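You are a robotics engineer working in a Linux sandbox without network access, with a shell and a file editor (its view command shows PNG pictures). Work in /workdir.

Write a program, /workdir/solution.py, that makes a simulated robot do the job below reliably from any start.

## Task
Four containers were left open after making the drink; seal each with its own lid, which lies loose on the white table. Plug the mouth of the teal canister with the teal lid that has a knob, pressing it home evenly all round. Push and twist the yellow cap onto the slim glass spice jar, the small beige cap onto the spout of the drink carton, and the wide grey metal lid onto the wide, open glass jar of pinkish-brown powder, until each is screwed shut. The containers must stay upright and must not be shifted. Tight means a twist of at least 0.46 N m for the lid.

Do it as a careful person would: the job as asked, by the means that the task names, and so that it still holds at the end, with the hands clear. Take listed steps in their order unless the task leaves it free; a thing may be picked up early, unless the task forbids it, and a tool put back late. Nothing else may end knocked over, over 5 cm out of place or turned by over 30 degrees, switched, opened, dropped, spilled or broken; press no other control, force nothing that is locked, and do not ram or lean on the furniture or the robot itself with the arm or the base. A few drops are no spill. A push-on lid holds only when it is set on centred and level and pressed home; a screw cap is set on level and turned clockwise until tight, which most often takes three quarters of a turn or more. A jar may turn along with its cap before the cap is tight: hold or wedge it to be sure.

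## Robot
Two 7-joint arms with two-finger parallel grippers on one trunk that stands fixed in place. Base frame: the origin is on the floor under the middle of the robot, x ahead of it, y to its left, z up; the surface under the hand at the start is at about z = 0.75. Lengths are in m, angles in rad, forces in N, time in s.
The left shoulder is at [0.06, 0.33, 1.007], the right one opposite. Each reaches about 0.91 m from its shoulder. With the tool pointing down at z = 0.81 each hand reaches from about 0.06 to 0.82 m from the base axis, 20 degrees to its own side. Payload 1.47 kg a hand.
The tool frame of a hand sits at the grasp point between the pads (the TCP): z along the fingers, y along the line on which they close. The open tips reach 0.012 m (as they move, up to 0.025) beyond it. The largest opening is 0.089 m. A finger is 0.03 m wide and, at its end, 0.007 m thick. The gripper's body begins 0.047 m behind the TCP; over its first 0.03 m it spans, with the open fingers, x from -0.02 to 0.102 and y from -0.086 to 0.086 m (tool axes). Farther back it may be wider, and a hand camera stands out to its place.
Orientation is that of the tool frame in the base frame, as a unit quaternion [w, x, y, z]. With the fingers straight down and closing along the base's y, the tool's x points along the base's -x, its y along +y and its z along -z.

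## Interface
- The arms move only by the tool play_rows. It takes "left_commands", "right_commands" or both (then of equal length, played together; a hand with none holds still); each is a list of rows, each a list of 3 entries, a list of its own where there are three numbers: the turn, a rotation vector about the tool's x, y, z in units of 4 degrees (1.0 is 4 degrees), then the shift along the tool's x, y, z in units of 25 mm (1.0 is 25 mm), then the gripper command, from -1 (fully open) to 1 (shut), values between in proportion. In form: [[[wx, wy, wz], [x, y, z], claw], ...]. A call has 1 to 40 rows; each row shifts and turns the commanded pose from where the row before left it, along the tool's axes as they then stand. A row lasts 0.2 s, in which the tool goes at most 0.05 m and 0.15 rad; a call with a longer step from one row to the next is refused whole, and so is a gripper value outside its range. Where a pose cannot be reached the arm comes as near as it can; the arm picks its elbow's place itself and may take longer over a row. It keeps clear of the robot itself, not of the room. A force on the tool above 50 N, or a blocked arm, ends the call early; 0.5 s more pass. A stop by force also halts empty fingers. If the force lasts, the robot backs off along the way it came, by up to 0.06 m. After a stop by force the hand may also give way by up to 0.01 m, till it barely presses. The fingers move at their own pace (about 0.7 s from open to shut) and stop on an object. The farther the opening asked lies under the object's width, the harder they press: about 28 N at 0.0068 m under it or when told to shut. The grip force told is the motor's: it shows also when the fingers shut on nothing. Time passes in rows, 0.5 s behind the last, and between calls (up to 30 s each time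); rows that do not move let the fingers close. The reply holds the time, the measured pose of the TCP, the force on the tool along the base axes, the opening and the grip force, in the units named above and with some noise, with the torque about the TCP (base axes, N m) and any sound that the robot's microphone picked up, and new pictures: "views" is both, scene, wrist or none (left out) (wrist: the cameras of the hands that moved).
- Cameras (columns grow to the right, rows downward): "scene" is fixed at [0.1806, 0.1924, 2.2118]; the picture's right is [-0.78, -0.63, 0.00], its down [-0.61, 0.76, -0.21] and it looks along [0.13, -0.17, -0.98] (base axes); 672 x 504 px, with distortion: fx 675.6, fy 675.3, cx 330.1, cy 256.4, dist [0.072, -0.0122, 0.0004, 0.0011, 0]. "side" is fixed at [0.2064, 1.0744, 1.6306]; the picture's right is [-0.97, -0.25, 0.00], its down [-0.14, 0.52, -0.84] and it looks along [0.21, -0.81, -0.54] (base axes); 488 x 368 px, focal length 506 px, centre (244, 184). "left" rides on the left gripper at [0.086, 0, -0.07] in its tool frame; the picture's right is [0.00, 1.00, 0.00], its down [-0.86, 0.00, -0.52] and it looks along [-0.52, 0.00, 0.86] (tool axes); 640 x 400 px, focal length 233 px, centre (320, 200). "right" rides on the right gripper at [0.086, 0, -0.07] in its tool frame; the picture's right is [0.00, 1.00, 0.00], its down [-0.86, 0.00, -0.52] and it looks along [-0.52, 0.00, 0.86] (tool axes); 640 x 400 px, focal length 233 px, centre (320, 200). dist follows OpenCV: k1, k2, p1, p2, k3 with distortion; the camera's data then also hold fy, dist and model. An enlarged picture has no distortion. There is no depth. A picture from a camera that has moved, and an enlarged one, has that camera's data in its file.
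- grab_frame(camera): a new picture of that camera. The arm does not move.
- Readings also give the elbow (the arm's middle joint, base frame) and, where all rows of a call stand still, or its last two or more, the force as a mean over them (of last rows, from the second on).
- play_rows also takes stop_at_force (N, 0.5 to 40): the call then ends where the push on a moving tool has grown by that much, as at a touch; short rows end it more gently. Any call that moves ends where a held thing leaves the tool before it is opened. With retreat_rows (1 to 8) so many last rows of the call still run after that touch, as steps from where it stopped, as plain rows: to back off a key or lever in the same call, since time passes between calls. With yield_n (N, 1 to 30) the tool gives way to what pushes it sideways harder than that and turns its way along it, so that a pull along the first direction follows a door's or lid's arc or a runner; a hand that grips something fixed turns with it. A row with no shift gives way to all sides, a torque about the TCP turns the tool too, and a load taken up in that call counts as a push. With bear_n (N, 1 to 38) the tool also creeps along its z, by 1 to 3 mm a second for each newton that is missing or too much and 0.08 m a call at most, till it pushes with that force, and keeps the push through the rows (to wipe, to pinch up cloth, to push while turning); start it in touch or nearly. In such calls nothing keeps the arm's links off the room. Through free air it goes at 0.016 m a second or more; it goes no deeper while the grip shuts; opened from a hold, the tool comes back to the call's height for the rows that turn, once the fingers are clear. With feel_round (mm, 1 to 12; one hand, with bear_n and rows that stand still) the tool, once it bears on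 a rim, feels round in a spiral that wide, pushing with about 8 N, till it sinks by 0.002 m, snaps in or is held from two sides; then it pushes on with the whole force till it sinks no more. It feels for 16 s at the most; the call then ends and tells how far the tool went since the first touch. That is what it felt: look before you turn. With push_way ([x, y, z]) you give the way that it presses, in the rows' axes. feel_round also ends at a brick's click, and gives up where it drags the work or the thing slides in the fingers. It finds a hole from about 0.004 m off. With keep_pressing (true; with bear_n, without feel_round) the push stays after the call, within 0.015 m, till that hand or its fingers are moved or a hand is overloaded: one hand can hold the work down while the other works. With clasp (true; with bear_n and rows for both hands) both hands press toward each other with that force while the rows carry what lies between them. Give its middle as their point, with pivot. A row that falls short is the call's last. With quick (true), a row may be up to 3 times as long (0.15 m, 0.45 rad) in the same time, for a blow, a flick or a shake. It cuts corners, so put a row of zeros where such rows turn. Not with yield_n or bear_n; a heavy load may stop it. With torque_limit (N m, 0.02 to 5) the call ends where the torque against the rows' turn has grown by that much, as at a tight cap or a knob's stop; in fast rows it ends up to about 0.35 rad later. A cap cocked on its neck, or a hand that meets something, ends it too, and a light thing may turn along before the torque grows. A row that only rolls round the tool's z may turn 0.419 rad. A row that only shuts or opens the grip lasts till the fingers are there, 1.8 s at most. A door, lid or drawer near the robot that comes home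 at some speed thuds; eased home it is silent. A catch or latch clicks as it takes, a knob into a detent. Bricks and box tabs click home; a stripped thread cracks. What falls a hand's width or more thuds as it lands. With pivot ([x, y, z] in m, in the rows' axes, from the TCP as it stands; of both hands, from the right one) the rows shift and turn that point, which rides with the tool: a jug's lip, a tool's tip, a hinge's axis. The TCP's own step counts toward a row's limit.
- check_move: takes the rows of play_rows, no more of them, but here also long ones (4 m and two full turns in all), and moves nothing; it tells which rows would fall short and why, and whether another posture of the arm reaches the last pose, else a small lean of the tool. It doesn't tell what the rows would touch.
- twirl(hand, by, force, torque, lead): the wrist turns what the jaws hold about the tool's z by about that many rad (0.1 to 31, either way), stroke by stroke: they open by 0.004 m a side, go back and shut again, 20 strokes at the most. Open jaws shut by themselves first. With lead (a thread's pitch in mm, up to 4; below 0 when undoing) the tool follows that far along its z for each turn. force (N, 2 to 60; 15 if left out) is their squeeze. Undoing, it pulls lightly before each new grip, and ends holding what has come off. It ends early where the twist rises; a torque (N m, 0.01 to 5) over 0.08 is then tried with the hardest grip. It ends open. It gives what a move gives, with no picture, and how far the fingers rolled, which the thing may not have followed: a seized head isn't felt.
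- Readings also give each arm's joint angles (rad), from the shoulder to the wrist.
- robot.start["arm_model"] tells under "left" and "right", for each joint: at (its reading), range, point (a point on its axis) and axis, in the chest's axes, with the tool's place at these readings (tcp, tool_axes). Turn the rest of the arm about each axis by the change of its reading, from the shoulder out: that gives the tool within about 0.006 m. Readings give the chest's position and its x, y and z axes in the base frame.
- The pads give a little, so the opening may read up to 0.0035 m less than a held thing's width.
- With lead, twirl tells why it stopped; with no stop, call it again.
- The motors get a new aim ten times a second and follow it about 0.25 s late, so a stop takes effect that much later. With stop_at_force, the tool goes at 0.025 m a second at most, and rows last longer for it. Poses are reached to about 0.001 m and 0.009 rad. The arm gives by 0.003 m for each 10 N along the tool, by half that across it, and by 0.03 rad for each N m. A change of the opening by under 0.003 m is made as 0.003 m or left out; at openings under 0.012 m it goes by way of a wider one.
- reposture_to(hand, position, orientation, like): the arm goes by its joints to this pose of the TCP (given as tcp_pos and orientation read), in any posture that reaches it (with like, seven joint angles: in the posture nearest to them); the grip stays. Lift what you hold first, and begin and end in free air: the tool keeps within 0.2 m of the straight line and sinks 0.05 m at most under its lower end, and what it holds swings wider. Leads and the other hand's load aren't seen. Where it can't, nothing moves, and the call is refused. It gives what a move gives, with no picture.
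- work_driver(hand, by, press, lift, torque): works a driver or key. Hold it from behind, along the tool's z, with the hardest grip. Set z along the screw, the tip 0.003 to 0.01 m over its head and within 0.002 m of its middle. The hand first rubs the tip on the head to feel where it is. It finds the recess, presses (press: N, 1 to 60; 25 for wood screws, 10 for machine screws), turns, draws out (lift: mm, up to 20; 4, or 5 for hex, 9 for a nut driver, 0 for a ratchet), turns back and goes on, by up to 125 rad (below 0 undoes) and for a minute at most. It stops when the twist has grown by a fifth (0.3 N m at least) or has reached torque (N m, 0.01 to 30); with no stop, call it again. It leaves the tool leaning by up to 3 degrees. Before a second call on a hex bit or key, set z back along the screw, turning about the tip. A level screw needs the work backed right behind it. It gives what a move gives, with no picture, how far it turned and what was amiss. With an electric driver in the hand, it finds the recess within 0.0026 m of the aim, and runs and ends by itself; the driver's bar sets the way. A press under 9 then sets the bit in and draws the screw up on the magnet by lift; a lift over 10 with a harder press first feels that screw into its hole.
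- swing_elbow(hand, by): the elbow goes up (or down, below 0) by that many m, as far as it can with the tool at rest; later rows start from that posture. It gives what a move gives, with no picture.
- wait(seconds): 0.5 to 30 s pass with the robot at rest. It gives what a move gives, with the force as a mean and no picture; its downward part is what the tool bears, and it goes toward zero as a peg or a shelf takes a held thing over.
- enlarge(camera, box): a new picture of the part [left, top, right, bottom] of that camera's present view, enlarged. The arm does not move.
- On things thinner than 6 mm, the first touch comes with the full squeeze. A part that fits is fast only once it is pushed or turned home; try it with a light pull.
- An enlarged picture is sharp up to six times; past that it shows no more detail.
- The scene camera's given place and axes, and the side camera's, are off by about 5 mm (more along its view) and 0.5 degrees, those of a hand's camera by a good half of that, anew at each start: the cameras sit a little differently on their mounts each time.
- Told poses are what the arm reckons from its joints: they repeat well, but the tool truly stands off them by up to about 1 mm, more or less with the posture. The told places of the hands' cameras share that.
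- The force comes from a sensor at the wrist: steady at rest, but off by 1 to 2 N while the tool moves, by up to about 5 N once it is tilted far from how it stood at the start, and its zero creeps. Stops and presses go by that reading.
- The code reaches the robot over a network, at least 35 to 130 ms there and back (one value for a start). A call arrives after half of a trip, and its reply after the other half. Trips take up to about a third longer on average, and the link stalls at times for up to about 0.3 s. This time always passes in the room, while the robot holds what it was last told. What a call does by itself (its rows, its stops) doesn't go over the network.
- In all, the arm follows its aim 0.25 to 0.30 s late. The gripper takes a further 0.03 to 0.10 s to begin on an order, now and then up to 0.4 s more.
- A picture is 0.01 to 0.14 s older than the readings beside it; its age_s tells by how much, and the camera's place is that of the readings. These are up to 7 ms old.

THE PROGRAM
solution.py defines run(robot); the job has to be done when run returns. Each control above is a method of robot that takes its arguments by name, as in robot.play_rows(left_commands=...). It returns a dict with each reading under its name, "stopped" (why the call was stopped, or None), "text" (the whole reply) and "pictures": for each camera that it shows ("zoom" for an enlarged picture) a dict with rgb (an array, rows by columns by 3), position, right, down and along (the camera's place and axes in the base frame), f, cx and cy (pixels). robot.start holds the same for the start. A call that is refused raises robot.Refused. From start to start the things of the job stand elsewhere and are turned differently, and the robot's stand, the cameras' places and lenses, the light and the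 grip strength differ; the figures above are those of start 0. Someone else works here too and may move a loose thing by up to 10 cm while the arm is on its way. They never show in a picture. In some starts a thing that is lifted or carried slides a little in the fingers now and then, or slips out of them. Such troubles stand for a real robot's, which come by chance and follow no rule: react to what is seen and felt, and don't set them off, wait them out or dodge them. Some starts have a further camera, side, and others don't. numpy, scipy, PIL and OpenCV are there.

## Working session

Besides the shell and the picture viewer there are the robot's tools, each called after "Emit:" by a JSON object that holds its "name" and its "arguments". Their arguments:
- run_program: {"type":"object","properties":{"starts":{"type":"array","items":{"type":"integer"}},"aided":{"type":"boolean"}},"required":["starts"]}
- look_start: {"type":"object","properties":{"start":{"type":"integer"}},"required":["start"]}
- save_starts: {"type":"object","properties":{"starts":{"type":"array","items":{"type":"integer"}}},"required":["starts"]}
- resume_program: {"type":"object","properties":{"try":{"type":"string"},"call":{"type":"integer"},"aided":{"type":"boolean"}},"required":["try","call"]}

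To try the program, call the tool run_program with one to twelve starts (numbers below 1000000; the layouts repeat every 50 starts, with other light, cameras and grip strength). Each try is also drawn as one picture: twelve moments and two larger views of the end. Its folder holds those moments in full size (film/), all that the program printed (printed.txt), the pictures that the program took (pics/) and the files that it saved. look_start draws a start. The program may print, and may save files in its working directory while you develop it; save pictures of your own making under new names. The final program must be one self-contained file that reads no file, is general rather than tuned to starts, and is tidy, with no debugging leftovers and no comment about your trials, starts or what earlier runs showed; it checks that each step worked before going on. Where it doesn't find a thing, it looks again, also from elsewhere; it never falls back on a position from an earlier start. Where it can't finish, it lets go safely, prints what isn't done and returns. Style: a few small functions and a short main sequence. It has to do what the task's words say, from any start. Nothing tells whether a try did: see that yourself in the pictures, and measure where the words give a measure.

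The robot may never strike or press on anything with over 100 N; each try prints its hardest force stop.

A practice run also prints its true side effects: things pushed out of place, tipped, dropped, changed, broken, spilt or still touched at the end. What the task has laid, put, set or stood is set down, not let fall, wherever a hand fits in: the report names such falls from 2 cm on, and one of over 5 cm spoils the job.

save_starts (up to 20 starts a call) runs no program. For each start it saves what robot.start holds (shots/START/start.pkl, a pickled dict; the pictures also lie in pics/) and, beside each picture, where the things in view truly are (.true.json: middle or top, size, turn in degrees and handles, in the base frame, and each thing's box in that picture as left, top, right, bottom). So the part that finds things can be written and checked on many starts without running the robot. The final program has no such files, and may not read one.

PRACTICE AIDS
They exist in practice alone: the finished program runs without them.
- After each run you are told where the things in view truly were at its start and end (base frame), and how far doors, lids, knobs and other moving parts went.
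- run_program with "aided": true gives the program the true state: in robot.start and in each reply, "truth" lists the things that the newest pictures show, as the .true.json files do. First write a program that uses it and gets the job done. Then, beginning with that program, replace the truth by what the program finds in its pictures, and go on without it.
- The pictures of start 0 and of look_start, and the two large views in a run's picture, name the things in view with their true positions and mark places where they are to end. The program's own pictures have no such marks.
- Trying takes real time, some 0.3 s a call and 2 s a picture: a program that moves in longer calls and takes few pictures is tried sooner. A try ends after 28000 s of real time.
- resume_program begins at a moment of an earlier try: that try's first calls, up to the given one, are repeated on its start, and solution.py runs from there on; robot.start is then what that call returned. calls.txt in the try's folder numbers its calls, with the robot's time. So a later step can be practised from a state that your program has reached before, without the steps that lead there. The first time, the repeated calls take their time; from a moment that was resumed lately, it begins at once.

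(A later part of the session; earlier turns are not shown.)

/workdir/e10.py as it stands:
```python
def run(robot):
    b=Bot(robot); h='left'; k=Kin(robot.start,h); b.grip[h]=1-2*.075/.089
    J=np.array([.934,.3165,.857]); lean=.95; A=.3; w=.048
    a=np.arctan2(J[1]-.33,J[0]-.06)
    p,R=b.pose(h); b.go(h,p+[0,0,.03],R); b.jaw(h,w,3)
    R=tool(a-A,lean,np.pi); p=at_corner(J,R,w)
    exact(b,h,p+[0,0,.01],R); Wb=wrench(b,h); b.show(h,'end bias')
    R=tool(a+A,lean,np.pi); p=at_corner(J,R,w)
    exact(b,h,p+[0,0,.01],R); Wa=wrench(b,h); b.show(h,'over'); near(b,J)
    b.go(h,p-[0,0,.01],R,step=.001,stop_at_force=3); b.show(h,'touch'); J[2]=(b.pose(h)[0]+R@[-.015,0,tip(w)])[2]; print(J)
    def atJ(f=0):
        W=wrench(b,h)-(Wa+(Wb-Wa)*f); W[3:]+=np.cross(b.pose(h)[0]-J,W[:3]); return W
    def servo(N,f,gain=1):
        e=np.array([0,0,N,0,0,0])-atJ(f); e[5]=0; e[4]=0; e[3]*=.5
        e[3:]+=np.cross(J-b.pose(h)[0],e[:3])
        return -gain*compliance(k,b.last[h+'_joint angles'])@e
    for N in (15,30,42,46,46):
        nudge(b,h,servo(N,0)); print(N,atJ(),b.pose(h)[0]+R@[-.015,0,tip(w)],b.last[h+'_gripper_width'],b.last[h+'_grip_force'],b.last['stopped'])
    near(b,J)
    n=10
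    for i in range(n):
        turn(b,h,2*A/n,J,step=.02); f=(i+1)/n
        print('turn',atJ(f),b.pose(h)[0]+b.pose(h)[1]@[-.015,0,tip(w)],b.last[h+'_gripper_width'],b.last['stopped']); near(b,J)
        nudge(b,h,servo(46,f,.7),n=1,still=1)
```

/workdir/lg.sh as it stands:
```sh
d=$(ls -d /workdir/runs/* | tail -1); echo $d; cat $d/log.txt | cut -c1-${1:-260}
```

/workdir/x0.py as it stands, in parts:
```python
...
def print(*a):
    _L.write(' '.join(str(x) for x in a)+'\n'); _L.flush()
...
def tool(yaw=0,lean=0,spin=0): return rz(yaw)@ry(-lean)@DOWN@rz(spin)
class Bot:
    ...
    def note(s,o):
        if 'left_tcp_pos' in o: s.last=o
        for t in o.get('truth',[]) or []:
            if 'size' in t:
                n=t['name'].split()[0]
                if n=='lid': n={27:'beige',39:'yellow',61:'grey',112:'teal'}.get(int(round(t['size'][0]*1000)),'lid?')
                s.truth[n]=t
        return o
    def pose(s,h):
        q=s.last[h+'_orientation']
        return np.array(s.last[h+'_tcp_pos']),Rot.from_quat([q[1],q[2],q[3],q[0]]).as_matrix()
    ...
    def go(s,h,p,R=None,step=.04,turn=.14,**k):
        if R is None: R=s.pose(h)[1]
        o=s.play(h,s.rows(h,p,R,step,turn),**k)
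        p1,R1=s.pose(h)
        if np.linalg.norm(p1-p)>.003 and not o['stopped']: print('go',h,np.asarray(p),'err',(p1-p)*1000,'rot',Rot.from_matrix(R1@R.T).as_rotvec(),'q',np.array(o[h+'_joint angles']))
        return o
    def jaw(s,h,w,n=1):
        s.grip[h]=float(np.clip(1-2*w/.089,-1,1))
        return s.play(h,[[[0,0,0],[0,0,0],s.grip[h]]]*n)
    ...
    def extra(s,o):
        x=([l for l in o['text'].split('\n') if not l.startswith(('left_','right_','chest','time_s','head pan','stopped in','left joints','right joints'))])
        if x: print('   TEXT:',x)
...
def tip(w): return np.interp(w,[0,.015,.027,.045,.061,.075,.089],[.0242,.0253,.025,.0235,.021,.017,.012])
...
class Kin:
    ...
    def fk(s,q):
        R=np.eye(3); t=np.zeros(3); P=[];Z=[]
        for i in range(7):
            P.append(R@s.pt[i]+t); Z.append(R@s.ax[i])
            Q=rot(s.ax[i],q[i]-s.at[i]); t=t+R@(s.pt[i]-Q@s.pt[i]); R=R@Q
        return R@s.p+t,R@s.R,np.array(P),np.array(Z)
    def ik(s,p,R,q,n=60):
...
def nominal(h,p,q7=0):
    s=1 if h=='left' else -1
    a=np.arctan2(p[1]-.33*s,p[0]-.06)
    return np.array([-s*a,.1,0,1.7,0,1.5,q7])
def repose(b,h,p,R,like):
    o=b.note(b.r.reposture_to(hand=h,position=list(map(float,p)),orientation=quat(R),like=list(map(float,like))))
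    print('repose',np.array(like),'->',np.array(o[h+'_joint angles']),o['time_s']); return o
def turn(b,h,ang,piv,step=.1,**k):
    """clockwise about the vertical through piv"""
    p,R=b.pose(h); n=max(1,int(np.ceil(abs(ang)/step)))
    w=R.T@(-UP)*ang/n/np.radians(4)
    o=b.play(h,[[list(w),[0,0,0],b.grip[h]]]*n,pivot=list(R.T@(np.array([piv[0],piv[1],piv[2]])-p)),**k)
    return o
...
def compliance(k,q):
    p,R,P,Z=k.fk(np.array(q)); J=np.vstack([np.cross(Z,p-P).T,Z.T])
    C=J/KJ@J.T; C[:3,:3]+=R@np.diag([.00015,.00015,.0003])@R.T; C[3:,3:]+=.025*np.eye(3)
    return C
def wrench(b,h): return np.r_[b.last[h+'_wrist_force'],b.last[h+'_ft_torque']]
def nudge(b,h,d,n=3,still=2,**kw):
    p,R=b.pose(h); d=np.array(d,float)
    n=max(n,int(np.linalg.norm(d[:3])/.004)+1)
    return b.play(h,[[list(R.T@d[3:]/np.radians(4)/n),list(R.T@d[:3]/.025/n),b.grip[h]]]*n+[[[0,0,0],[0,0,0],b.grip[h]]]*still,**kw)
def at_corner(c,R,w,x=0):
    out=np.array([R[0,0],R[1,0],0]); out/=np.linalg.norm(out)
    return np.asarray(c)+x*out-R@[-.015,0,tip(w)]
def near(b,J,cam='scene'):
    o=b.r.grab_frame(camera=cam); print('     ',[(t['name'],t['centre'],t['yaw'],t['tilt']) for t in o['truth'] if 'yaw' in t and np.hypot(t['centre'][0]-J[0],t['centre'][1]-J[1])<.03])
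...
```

```bash
cd /workdir; sh lg.sh | sed 's/stop $//; s/ t [0-9.]* p/ p/'
```

```text
/workdir/runs/013_start29
end bias p [0.9237 0.3191 0.8928] F [ 0.9  0.  -0.4] T [-0.01  0.04 -0.06] w 0.048 0.0 
over p [0.9239 0.3142 0.8925] F [ 0.1 -0.4 -0.2] T [ 0.06 -0.01  0.02] w 0.048 0.0 
      [('carob jar', [0.933, 0.317, 0.801], -132.0, 0), ('lid', [0.933, 0.317, 0.849], -91.0, 0)]
touch p [0.9239 0.3145 0.8815] F [ 0.5 -0.6  0.6] T [0.1  0.   0.07] w 0.048 0.1 stop stopped in row 15 (left hand): the force on the tool changed by as much as was asked; the commanded pose now l
[0.934  0.3165 0.8559]
15 [-0.6     0.     13.8     0.0738  0.0016  0.0889] [0.9337 0.3174 0.8554] 0.0484 0.3 None
30 [-1.1    -0.3     2.1     0.0243 -0.0392  0.0209] [0.9343 0.3176 0.8564] 0.0456 0.9 stopped in row 8 (left hand): the arm was blocked; the commanded pose is now the measured one
42 [-0.9    -0.1     2.5    -0.0214 -0.0206 -0.0205] [0.9345 0.3177 0.8563] 0.0452 0.8 stopped in row 16 (left hand): the arm was blocked; the commanded pose is now the measured one
46 [-1.     -0.8     2.6     0.0366 -0.0631  0.0254] [0.9348 0.3177 0.8563] 0.0452 0.5 stopped in row 17 (left hand): the arm was blocked; the commanded pose is now the measured one
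46 [-0.7    -0.1     3.3     0.0247  0.0163  0.0391] [0.9361 0.3169 0.8566] 0.0452 0.0 stopped in row 17 (left hand): the arm was blocked; the commanded pose is now the measured one
      [('carob jar', [0.934, 0.317, 0.802], -132.0, 1), ('lid', [0.935, 0.317, 0.85], -92.0, 1)]
turn [-1.48    1.16    3.32    0.0541 -0.0291  0.0282] [0.9364 0.3181 0.8564] 0.0456 None
      [('carob jar', [0.934, 0.319, 0.802], -135.0, 1), ('lid', [0.935, 0.318, 0.85], -95.0, 1)]
turn [-0.06    0.42    3.04   -0.0364  0.0204  0.023 ] [0.9367 0.3184 0.8557] 0.0484 None
      [('carob jar', [0.934, 0.32, 0.801], -138.0, 0), ('lid', [0.934, 0.32, 0.849], -97.0, 0)]
turn [ 0.36    0.18    2.76   -0.0033 -0.0574  0.0528] [0.9377 0.3179 0.8557] 0.0488 None
      [('carob jar', [0.935, 0.32, 0.801], -139.0, 0), ('lid', [0.935, 0.32, 0.849], -99.0, 0)]
turn [-1.22   -0.06    2.88    0.0798 -0.0744  0.1025] [0.9385 0.3172 0.8562] 0.0444 None
      [('carob jar', [0.936, 0.321, 0.802], -142.0, 0), ('lid', [0.936, 0.321, 0.849], -102.0, 0)]
turn [-1.1     0.7     2.1     0.0493 -0.0822  0.0575] [0.9392 0.3175 0.8563] 0.0444 None
      [('carob jar', [0.937, 0.321, 0.802], -145.0, 0), ('lid', [0.937, 0.321, 0.849], -105.0, 0)]
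turn [-0.78    0.56    2.32   -0.0286 -0.1296 -0.0032] [0.9405 0.3174 0.8557] 0.0472 None
      [('carob jar', [0.937, 0.322, 0.801], -147.0, 0), ('lid', [0.937, 0.322, 0.849], -107.0, 0)]
turn [-0.46    0.02    2.24    0.0132 -0.0678  0.0469] [0.9411 0.3173 0.8557] 0.0476 None
      [('carob jar', [0.937, 0.323, 0.801], -149.0, 0), ('lid', [0.937, 0.323, 0.849], -109.0, 0)]
turn [-1.14   -0.12    2.56    0.0602 -0.1302  0.0349] [0.942  0.315  0.8555] 0.048 None
      [('carob jar', [0.938, 0.323, 0.802], -149.0, 1), ('lid', [0.939, 0.323, 0.85], -109.0, 1)]
turn [-1.22   -0.06    3.18    0.0776 -0.1463  0.0434] [0.9428 0.3157 0.8552] 0.0464 None
      [('carob jar', [0.938, 0.324, 0.802], -152.0, 2), ('lid', [0.94, 0.324, 0.85], -112.0, 2)]
turn [-1.     -0.5     3.3     0.1289 -0.1333  0.0737] [0.9423 0.3163 0.8549] 0.046 None
      [('carob jar', [0.939, 0.324, 0.802], -152.0, 2), ('lid', [0.94, 0.325, 0.85], -113.0, 2)]
```

```bash
cd /workdir
python3 - <<'E'
s=open('/workdir/e10.py').read()
s=s.replace("for N in (15,30,42,46,46):","for N in (7,13,19,25,31,37,42,46,46):").replace("nudge(b,h,servo(N,0))","nudge(b,h,servo(N,0,.9))")
s=s.replace("        return -gain*compliance(k,b.last[h+'_joint angles'])@e","        d=-gain*compliance(k,b.last[h+'_joint angles'])@e\n        return d*min(1,.008/np.linalg.norm(d[:3]))")
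open('/workdir/e10.py','w').write(s)
E
cat x0.py e10.py > solution.py
```

```text
(no output)
```

Emit:
{"name": "resume_program", "arguments": {"try": "012_start29", "call": 107, "aided": true}}

```text
start 29: the program ran to its end; ended at 226 s after 46 calls; force stops 0; side effects: carob jar/cap is still touched; picture: runs/014_start29/film.png
truly, at the start (base frame, m): canister middle [0.333, 0.112, 0.817], turned 154.0 degrees; spice jar middle [0.773, 0.198, 0.8], turned 106.0 degrees; almond drink carton middle [0.366, -0.032, 0.851], turned -142.0 degrees; carob jar middle [0.933, 0.316, 0.801], turned 1.0 degrees; lid middle [0.537, 0.27, 0.759], turned -90.0 degrees
truly, at the end (base frame, m): canister middle [0.333, 0.112, 0.817], turned 154.0 degrees; spice jar middle [0.773, 0.198, 0.8], turned 106.0 degrees; almond drink carton middle [0.366, -0.032, 0.851], turned -142.0 degrees; carob jar middle [0.934, 0.322, 0.801], turned -156.0 degrees; lid middle [0.934, 0.322, 0.849], turned -119.0 degrees; lid middle [0.95, 0.48, 0.859], turned -82.0 degrees; syrup bottle flip lid middle [0.975, 0.17, 0.921], turned to -0.0 degrees (shut 0.0, open 150.0); syrup bottle middle [0.975, 0.17, 0.833], turned -96.0 degrees; almonds jar middle [0.95, 0.48, 0.806], turned -82.0 degrees; small dish middle [0.812, 0.09, 0.763], turned -90.0 degrees; mug middle [0.885, 0.635, 0.797], turned 60.0 degrees; lid middle [0.687, 0.09, 0.772], turned -90.0 degrees; painted mug middle [0.887, -0.048, 0.801], turned -90.0 degrees; kitchen scale middle [0.655, 0.55, 0.759], turned -87.0 degrees; kitchen scale tare button middle [0.572, 0.49, 0.769], slid to -0.0 (shut 0.0, open 0.002); lid middle [0.537, 0.27, 0.759], turned -90.0 degrees
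truly, parts that move: syrup bottle flip lid turns from 0 (shut) to 150 (open) degrees: -0 at the start, -0 to -0 on the way, -0 at the end; kitchen scale tare button slides from 0 (shut) to 2 (open) mm: -0 at the start, -0 to -0 on the way, -0 at the end
```

```bash
cd /workdir; sh lg.sh | sed 's/stop $//; s/ t [0-9.]* p/ p/' | tail -n +6
```

```text
[0.934  0.3165 0.8557]
7 [-0.1     0.      6.4    -0.043   0.1408 -0.0504] [0.9337 0.3157 0.8555] 0.048 0.0 None
13 [-0.5     0.3    12.5     0.0487  0.1425  0.0252] [0.9336 0.3158 0.8552] 0.048 0.6 None
19 [ 2.4    -0.4    16.6    -0.003   0.1098  0.0118] [0.9334 0.3161 0.8553] 0.0484 1.5 None
25 [-5.4    -0.3    25.4     0.0411  0.1794  0.0365] [0.9345 0.3163 0.8545] 0.0516 9.4 None
31 [-1.1    -0.7     3.3    -0.0127  0.0941  0.0133] [0.9337 0.316  0.8561] 0.0448 1.3 stopped in row 5 (left hand): the arm was blocked; the commanded pose is now the measured one
37 [-2.6     0.1     8.8    -0.0134  0.0536 -0.0201] [0.9333 0.3158 0.8559] 0.0448 0.2 None
42 [-0.1    -0.1    14.3    -0.0075  0.0733 -0.0193] [0.9334 0.3158 0.8557] 0.0448 0.9 None
46 [-1.6    -0.3    19.7     0.0167  0.0762 -0.0428] [0.9336 0.3157 0.8556] 0.0452 1.8 None
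46 [ 0.4    -0.4    25.4     0.0287  0.1167  0.0055] [0.9335 0.3157 0.8555] 0.0456 2.2 None
      [('carob jar', [0.933, 0.318, 0.801], -132.0, 0), ('lid', [0.933, 0.318, 0.849], -91.0, 0)]
turn [ 0.26   -0.23   25.45   -0.1028  0.0683  0.31  ] [0.9333 0.3166 0.8553] 0.0464 None
      [('carob jar', [0.933, 0.318, 0.801], -132.0, 0), ('lid', [0.933, 0.318, 0.849], -94.0, 0)]
turn [-0.88   -0.46    3.1     0.004   0.0831  0.0265] [0.934  0.3158 0.8558] 0.048 stopped in row 3 (left hand): the held thing left the tool; the commanded pose is now the measured one
      [('carob jar', [0.933, 0.319, 0.802], -134.0, 0), ('lid', [0.933, 0.319, 0.849], -96.0, 0)]
turn [-1.72   -0.09    7.95    0.0411  0.0752  0.0295] [0.9339 0.3163 0.8555] 0.048 None
      [('carob jar', [0.933, 0.319, 0.802], -137.0, 0), ('lid', [0.933, 0.319, 0.849], -99.0, 0)]
turn [ 1.34   -0.62   12.5     0.0444  0.108   0.146 ] [0.9334 0.3162 0.8554] 0.0484 None
      [('carob jar', [0.933, 0.319, 0.801], -140.0, 0), ('lid', [0.933, 0.319, 0.849], -102.0, 0)]
turn [-2.9    -0.45   18.85    0.0414  0.0715  0.0501] [0.9329 0.3165 0.8555] 0.0456 None
      [('carob jar', [0.933, 0.319, 0.801], -142.0, 0), ('lid', [0.933, 0.319, 0.849], -104.0, 0)]
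turn [-1.24   -1.98   24.1     0.0564  0.0707  0.2755] [0.933  0.317  0.8554] 0.046 None
      [('carob jar', [0.933, 0.319, 0.801], -144.0, 0), ('lid', [0.933, 0.319, 0.849], -106.0, 0)]
turn [-1.28    0.29    3.45    0.02    0.0368  0.0288] [0.9338 0.3175 0.8564] 0.0444 None
      [('carob jar', [0.933, 0.321, 0.802], -147.0, 1), ('lid', [0.934, 0.321, 0.849], -110.0, 1)]
turn [-0.82    0.26    8.4     0.0527  0.0582  0.096 ] [0.9331 0.3183 0.8558] 0.0444 None
      [('carob jar', [0.934, 0.322, 0.801], -150.0, 0), ('lid', [0.934, 0.322, 0.849], -113.0, 0)]
turn [-1.06    0.03   14.65    0.1708  0.0389  0.2071] [0.9338 0.3184 0.8557] 0.0448 None
      [('carob jar', [0.934, 0.322, 0.801], -153.0, 0), ('lid', [0.934, 0.322, 0.849], -116.0, 0)]
turn [ 0.3    -1.1    21.1     0.1613  0.0092  0.2501] [0.9334 0.3184 0.8557] 0.0456 None
      [('carob jar', [0.934, 0.321, 0.801], -156.0, 0), ('lid', [0.934, 0.322, 0.849], -119.0, 0)]
```

```bash
cd /workdir
python3 - <<'E'
s=open('/workdir/e10.py').read()
s=s[:s.index("    for N in (7")]+'''    way=np.array([0,0,-1.])
    def st(tag,f=0): print(tag,atJ(f),b.pose(h)[0]+b.pose(h)[1]@[-.015,0,tip(w)],b.last[h+'_gripper_width'],b.last[h+'_grip_force'],b.last['time_s'],(b.last['stopped'] or '')[:70]); b.extra(b.last)
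    def bear(N,f=0,gain=.9,n=5):
        e=np.array([0,0,N,0,0,0])-atJ(f); e[5]=0; e[4]=0; e[3]*=.5
        e[3:]+=np.cross(J-b.pose(h)[0],e[:3])
        d=-gain*compliance(k,b.last[h+'_joint angles'])@e
        nudge(b,h,d,n=n,still=3,bear_n=N,push_way=list(b.pose(h)[1].T@way)); st(f'bear {N}',f)
    for N in (8,16,24,31,38,38,38): bear(N)
    near(b,J)
    for i in range(3): b.note(robot.wait(seconds=.5)); st('wait')
    n=6
    for i in range(n):
        turn(b,h,2*A/10,J,step=.02,bear_n=38,push_way=list(b.pose(h)[1].T@way)); f=(i+1)/10
        st('turn',f); near(b,J)
'''
open('/workdir/e11.py','w').write(s)
E
cat x0.py e11.py > solution.py
```

```text
(no output)
```

Emit:
{"name": "resume_program", "arguments": {"try": "012_start29", "call": 107, "aided": true}}

```text
start 29: the program ran to its end; ended at 215 s after 29 calls; force stops 0; side effects: carob jar/cap is still touched; picture: runs/015_start29/film.png
truly, at the start (base frame, m): canister middle [0.333, 0.112, 0.817], turned 154.0 degrees; spice jar middle [0.773, 0.198, 0.8], turned 106.0 degrees; almond drink carton middle [0.366, -0.032, 0.851], turned -142.0 degrees; carob jar middle [0.933, 0.316, 0.801], turned 1.0 degrees; lid middle [0.537, 0.27, 0.759], turned -90.0 degrees
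truly, at the end (base frame, m): canister middle [0.333, 0.112, 0.817], turned 154.0 degrees; spice jar middle [0.773, 0.198, 0.8], turned 106.0 degrees; almond drink carton middle [0.366, -0.032, 0.851], turned -142.0 degrees; carob jar middle [0.943, 0.322, 0.805], turned -135.0 degrees; lid middle [0.951, 0.325, 0.852], turned -95.0 degrees; syrup bottle flip lid middle [0.975, 0.17, 0.921], turned to -0.0 degrees (shut 0.0, open 150.0); syrup bottle middle [0.975, 0.17, 0.833], turned -96.0 degrees; lid middle [0.95, 0.48, 0.859], turned -82.0 degrees; almonds jar middle [0.95, 0.48, 0.806], turned -82.0 degrees; small dish middle [0.812, 0.09, 0.763], turned -90.0 degrees; mug middle [0.885, 0.635, 0.797], turned 60.0 degrees; lid middle [0.687, 0.09, 0.772], turned -90.0 degrees; painted mug middle [0.887, -0.048, 0.801], turned -90.0 degrees; kitchen scale middle [0.655, 0.55, 0.759], turned -87.0 degrees; lid middle [0.537, 0.27, 0.759], turned -90.0 degrees; kitchen scale tare button middle [0.572, 0.49, 0.769], slid to -0.0 (shut 0.0, open 0.002)
truly, parts that move: syrup bottle flip lid turns from 0 (shut) to 150 (open) degrees: -0 at the start, -0 to -0 on the way, -0 at the end; kitchen scale tare button slides from 0 (shut) to 2 (open) mm: -0 at the start, -0 to -0 on the way, -0 at the end
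```

```bash
cd /workdir; sh lg.sh | sed 's/stop $//; s/ t [0-9.]* p/ p/' | tail -n +6
```

```text
[0.934  0.3165 0.8557]
bear 8 [-1.     -0.5     9.9     0.0739  0.1609  0.061 ] [0.934  0.3154 0.8553] 0.0484 1.2 181.5 
bear 16 [-3.3     0.1    18.2     0.1201  0.0816  0.0768] [0.9342 0.3157 0.8554] 0.0488 2.6 183.7 
bear 24 [-3.      0.4    26.6     0.0661  0.1118 -0.0156] [0.9343 0.3155 0.8556] 0.0452 3.1 186.0 
bear 31 [-0.9    -0.5     3.      0.051   0.1144  0.0711] [0.935  0.3156 0.8565] 0.044 0.7 188.8 stopped in row 8 (left hand): the arm was blocked; the commanded pose 
   TEXT: ['stops so far: 1']
bear 38 [ 1.7     0.2     4.6    -0.0545  0.0363 -0.0643] [0.9373 0.3155 0.8562] 0.046 0.0 193.4 stopped in row 14 (left hand): the arm was blocked; the commanded pose
   TEXT: ['stops so far: 2']
bear 38 [-1.3     0.1     5.2     0.0245  0.047   0.0039] [0.9409 0.3155 0.8567] 0.0448 1.2 197.7 stopped in row 13 (left hand): the arm was blocked; the commanded pose
   TEXT: ['stops so far: 3']
bear 38 [ 0.9    -0.8     3.3     0.0815  0.1289  0.0566] [0.943  0.3148 0.8546] 0.0572 0.0 201.5 stopped in row 13 (left hand): the arm was blocked; the commanded pose
   TEXT: ['stops so far: 4']
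      [('carob jar', [0.934, 0.318, 0.802], -132.0, 1), ('lid', [0.933, 0.318, 0.849], -92.0, 1)]
wait [ 0.     -0.4     3.8     0.0409  0.0625  0.0313] [0.9419 0.315  0.8556] 0.048 1.3 202.8 
   TEXT: ['stops so far: 4']
wait [ 0.1    -0.5     3.7     0.0539  0.0647  0.0422] [0.9419 0.315  0.8556] 0.048 1.3 203.9 
   TEXT: ['stops so far: 4']
wait [-0.1    -0.4     3.7     0.0414  0.0497  0.0208] [0.9419 0.315  0.8555] 0.048 1.1 205.1 
   TEXT: ['stops so far: 4']
turn [ 0.56   -0.83    2.65    0.0272  0.025   0.0227] [0.9417 0.3149 0.8557] 0.0476 0.8 205.8 stopped in row 1 (left hand): the held thing left the tool; the comman
   TEXT: ['stops so far: 4']
      [('carob jar', [0.934, 0.317, 0.801], -132.0, 0), ('lid', [0.934, 0.317, 0.849], -92.0, 0)]
turn [-3.78    2.14   15.5     0.3689 -0.0404  0.1134] [0.9441 0.3153 0.8551] 0.0488 3.2 207.2 
   TEXT: ['stops so far: 4']
      [('carob jar', [0.935, 0.319, 0.802], -134.0, 1), ('lid', [0.936, 0.319, 0.85], -94.0, 2)]
turn [-0.32   -0.89    2.85    0.0607  0.0238  0.0384] [0.9481 0.3158 0.8553] 0.048 0.1 209.3 stopped in row 3 (left hand): the arm was blocked; the commanded pose 
   TEXT: ['stops so far: 5']
      [('carob jar', [0.936, 0.321, 0.803], -135.0, 4), ('lid', [0.938, 0.324, 0.851], -95.0, 4)]
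turn [-1.56    0.68   15.9     0.3855 -0.2099  0.0649] [0.9511 0.3152 0.8547] 0.0488 3.0 210.8 
   TEXT: ['stops so far: 5']
      [('carob jar', [0.938, 0.322, 0.804], -135.0, 6), ('lid', [0.943, 0.325, 0.851], -95.0, 6)]
turn [-0.4     0.15    3.65    0.079  -0.0427  0.0251] [0.9547 0.3167 0.8548] 0.048 0.1 212.8 stopped in row 3 (left hand): the arm was blocked (hand on something o
   TEXT: ['stops so far: 6']
      [('carob jar', [0.941, 0.322, 0.805], -135.0, 8), ('lid', [0.947, 0.325, 0.852], -95.0, 8)]
turn [-0.64    1.52   14.8     0.3408 -0.3352  0.0437] [0.9578 0.3149 0.8545] 0.0488 2.5 214.3 
   TEXT: ['stops so far: 6']
      [('carob jar', [0.943, 0.322, 0.805], -135.0, 11), ('lid', [0.951, 0.325, 0.852], -95.0, 11)]
```

```bash
cd /workdir; cat > e12.py <<'E'
def run(robot):
    b=Bot(robot); h='left'; k=Kin(robot.start,h)
    b.go('right',[.3,-.45,1.15],tool())
    for (x,y,lean,dy,lat) in ((.72,.335,.3,0,0),(.80,.30,.7,0,0),(.80,.30,1.1,0,0),(.88,.30,.95,0,0),(.88,.30,.95,0,-.25)):
        a=np.arctan2(y-.33,x-.06); R=tool(a+dy,lean,np.pi)
        c=np.array([x,y,.75]); p=at_corner(c,R,0)+[0,0,.003]
        q=k.ik(p+[0,0,.15],R,nominal(h,p))
        b.jaw(h,0)
        repose(b,h,p+[0,0,.15],R,q)
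        b.go(h,p+[0,0,.02],R); b.go(h,p,R); b.go(h,p,R)
        W0=wrench(b,h); cp=b.pose(h)[0]
        nudge(b,h,[0,0,-.004,0,0,0]); cp=cp+[0,0,-.004]
        for i in range(24):
            W=wrench(b,h)-W0; N=W[2]+(7 if W[2]<18 else 2)
            e=np.array([lat*N,0,N,0,0,0])-np.r_[W[:3],0,0,0]; e[:2]*=.6; e[3:]+=np.cross(c-b.pose(h)[0],e[:3])
            d=-compliance(k,b.last[h+'_joint angles'])@e
            q=np.array(b.last[h+'_joint angles']); p0,R0,P,Z=k.fk(q); Jm=np.vstack([np.cross(Z,p0-P).T,Z.T]); err=cp-b.pose(h)[0]
            o=nudge(b,h,d); cp=cp+d[:3]
            if o['stopped'] or W[2]>45: break
        print((x,y,lean,lat),'last good W',W,'err',err*1000,np.linalg.norm(err),'next',np.linalg.norm(err+d[:3]),'tau',Jm.T@W,o['stopped'])
        if not o['stopped']:
            for i in range(5): nudge(b,h,np.r_[-err/5,0,0,0])
        b.go(h,p+[0,0,.15],R)
E
cat x0.py e12.py > solution.py
```

```text
(no output)
```

Emit:
{"name": "run_program", "arguments": {"starts": [5], "aided": true}}

```text
start 5: the program ran to its end; ended at 133 s after 83 calls; force stops 0; side effects: none; picture: runs/016_start5/film.png
truly, at the start (base frame, m): canister middle [0.611, -0.203, 0.817], turned 14.0 degrees; spice jar middle [0.644, -0.059, 0.8], turned -40.0 degrees; almond drink carton middle [0.37, -0.21, 0.851], turned -108.0 degrees; carob jar middle [0.522, 0.055, 0.801], turned -88.0 degrees; lid middle [0.529, 0.22, 0.759], turned -90.0 degrees
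truly, at the end (base frame, m): canister middle [0.611, -0.203, 0.817], turned 14.0 degrees; spice jar middle [0.644, -0.059, 0.8], turned -40.0 degrees; almond drink carton middle [0.37, -0.21, 0.851], turned -108.0 degrees; carob jar middle [0.522, 0.055, 0.801], turned -88.0 degrees; lid middle [1.0, 0.43, 0.859], turned -82.0 degrees; almonds jar middle [1.0, 0.43, 0.806], turned -82.0 degrees; syrup bottle flip lid middle [1.025, 0.12, 0.921], turned to -0.0 degrees (shut 0.0, open 150.0); syrup bottle middle [1.025, 0.12, 0.833], turned -96.0 degrees; kitchen scale middle [0.705, 0.5, 0.759], turned -87.0 degrees; lid middle [0.609, 0.31, 0.757], turned -90.0 degrees; mug middle [0.935, 0.585, 0.797], turned 60.0 degrees; small dish middle [0.804, 0.04, 0.763], turned -90.0 degrees; kitchen scale tare button middle [0.622, 0.44, 0.769], slid to -0.0 (shut 0.0, open 0.002); lid middle [0.679, 0.04, 0.772], turned -90.0 degrees; lid middle [0.529, 0.22, 0.759], turned -90.0 degrees; painted mug middle [0.879, -0.098, 0.801], turned -90.0 degrees
truly, parts that move: kitchen scale tare button slides from 0 (shut) to 2 (open) mm: -0 at the start, -0 to -0 on the way, -0 at the end; syrup bottle flip lid turns from 0 (shut) to 150 (open) degrees: -0 at the start, -0 to -0 on the way, -0 at the end
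```

```bash
cd /workdir; sh lg.sh 400 | grep -v repose
```

```text
/workdir/runs/016_start5
(0.72, 0.335, 0.3, 0) last good W [-1.    0.   36.7   0.    0.18  0.03] err [-12.3111   0.6505 -33.9304] 0.036100703226791785 next 0.03842290073642062 tau [ -0.0356 -24.1013  -0.0558 -15.3234   0.0247  -4.9913   0.0285] stopped in row 5 (left hand): the arm was blocked (hand on something outside); the commanded pose is now the measured one
(0.8, 0.3, 0.7, 0) last good W [-0.5   0.   31.9   0.   -0.14  0.06] err [ -9.4941   2.2424 -33.0168] 0.03442778776224554 next 0.036792370705316005 tau [ -0.0452 -23.4984   0.0961 -15.1407   0.0654  -7.0237   0.0417] stopped in row 5 (left hand): the arm was blocked (hand on something outside); the commanded pose is now the measured one
(0.8, 0.3, 1.1, 0) last good W [ 0.5   0.1  34.5  -0.03 -0.53  0.02] err [-10.1643   0.2045 -34.6764] 0.03613591538737956 next 0.03804535992738863 tau [ -0.1078 -25.6627  -0.1129 -16.0711   0.0749  -9.3368   0.0155] stopped in row 5 (left hand): the arm was blocked (hand on something outside); the commanded pose is now the measured one
(0.88, 0.3, 0.95, 0) last good W [-0.6   0.4  27.7  -0.04 -0.34 -0.01] err [ -8.1706   0.3177 -31.947 ] 0.032976800460707306 next 0.03561852304319811 tau [ -0.2952 -22.633   -0.1121 -14.5539   0.0768  -7.0995   0.0158] stopped in row 5 (left hand): the arm was blocked (hand on something outside); the commanded pose is now the measured one
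(0.88, 0.3, 0.95, -0.25) last good W [-6.8   0.6  28.7   0.01 -0.17  0.02] err [ -5.2864   0.4303 -32.6934] 0.033120823242152826 next 0.03536460204356205 tau [ -0.3078 -21.8093  -0.3398 -13.027    0.0827  -6.6385  -0.0009] stopped in row 5 (left hand): the arm was blocked (hand on something outside); the commanded pose is now the measured one
```

```bash
cd /workdir
cat > e13.py <<'E'
def run(robot):
    b=Bot(robot); h='left'; k=Kin(robot.start,h)
    b.go('right',[.3,-.45,1.15],tool())
    x,y,lean=.62,.20,.8
    a=np.arctan2(y-.33,x-.06); R=tool(a,lean,np.pi); c=np.array([.38,.25,.75]); w=.048
    p=at_corner(c,R,w)+[0,0,.003]
    repose(b,h,p+[0,0,.15],R,k.ik(p+[0,0,.15],R,nominal(h,p)))
    G=lambda w:1-2*w/.089
    for off in (0,.001,.0014,.002,.0028):
        b.jaw(h,.06,3); b.jaw(h,w,3); s=f'off {off}: {b.last[h+"_gripper_width"]}'
        b.jaw(h,w+off,3); s+=f' {b.last[h+"_gripper_width"]} |'
        b.go(h,p+[0,0,.02],R); b.go(h,p,R); W0=wrench(b,h); tot=np.zeros(6)
        for N in (10,20,30,38,44,44,44):
            W=wrench(b,h)-W0; e=np.array([0,0,N,0,0,0])-np.r_[W[:3],0,0,0]; e[3:]+=np.cross(c-b.pose(h)[0],e[:3])
            d=-compliance(k,b.last[h+'_joint angles'])@e; t=b.last['time_s']
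            o=nudge(b,h,d,still=0); tot+=d
            s+=f' N{(wrench(b,h)-W0)[2]:.0f} w{o[h+"_gripper_width"]*1000:.1f} g{o[h+"_grip_force"]} t{o["time_s"]-t:.1f};'
            if o['stopped']: s+=o['stopped']; tot*=0; break
        nudge(b,h,-tot); b.go(h,p+[0,0,.03],R); s+=f' up w{b.last[h+"_gripper_width"]}'
        print(s)
E
cat x0.py e13.py > solution.py
```

```text
(no output)
```

Emit:
{"name": "run_program", "arguments": {"starts": [5], "aided": true}}

```text
start 5: the program crashed; ended at 2 s after 1 calls; force stops 0; side effects: none; picture: runs/017_start5/film.png
truly, at the start (base frame, m): canister middle [0.611, -0.203, 0.817], turned 14.0 degrees; spice jar middle [0.644, -0.059, 0.8], turned -40.0 degrees; almond drink carton middle [0.37, -0.21, 0.851], turned -108.0 degrees; carob jar middle [0.522, 0.055, 0.801], turned -88.0 degrees; lid middle [0.529, 0.22, 0.759], turned -90.0 degrees
truly, at the end (base frame, m): canister middle [0.611, -0.203, 0.817], turned 14.0 degrees; spice jar middle [0.644, -0.059, 0.8], turned -40.0 degrees; almond drink carton middle [0.37, -0.21, 0.851], turned -108.0 degrees; carob jar middle [0.522, 0.055, 0.801], turned -88.0 degrees; lid middle [0.529, 0.22, 0.759], turned -90.0 degrees
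Traceback (most recent call last):
  File "solution.py", line 133, in run
    repose(b,h,p+[0,0,.15],R,k.ik(p+[0,0,.15],R,nominal(h,p)))
    ~~~~~~^^^^^^^^^^^^^^^^^^^^^^^^^^^^^^^^^^^^^^^^^^^^^^^^^^^^
  File "solution.py", line 95, in repose
    o=b.note(b.r.reposture_to(hand=h,position=list(map(float,p)),orientation=quat(R),like=list(map(float,like))))
                                                                                               ~~~^^^^^^^^^^^^
TypeError: 'NoneType' object is not iterable
```

```bash
cd /workdir; sh lg.sh 400 | grep -v repose
```

```text
/workdir/runs/017_start5
```

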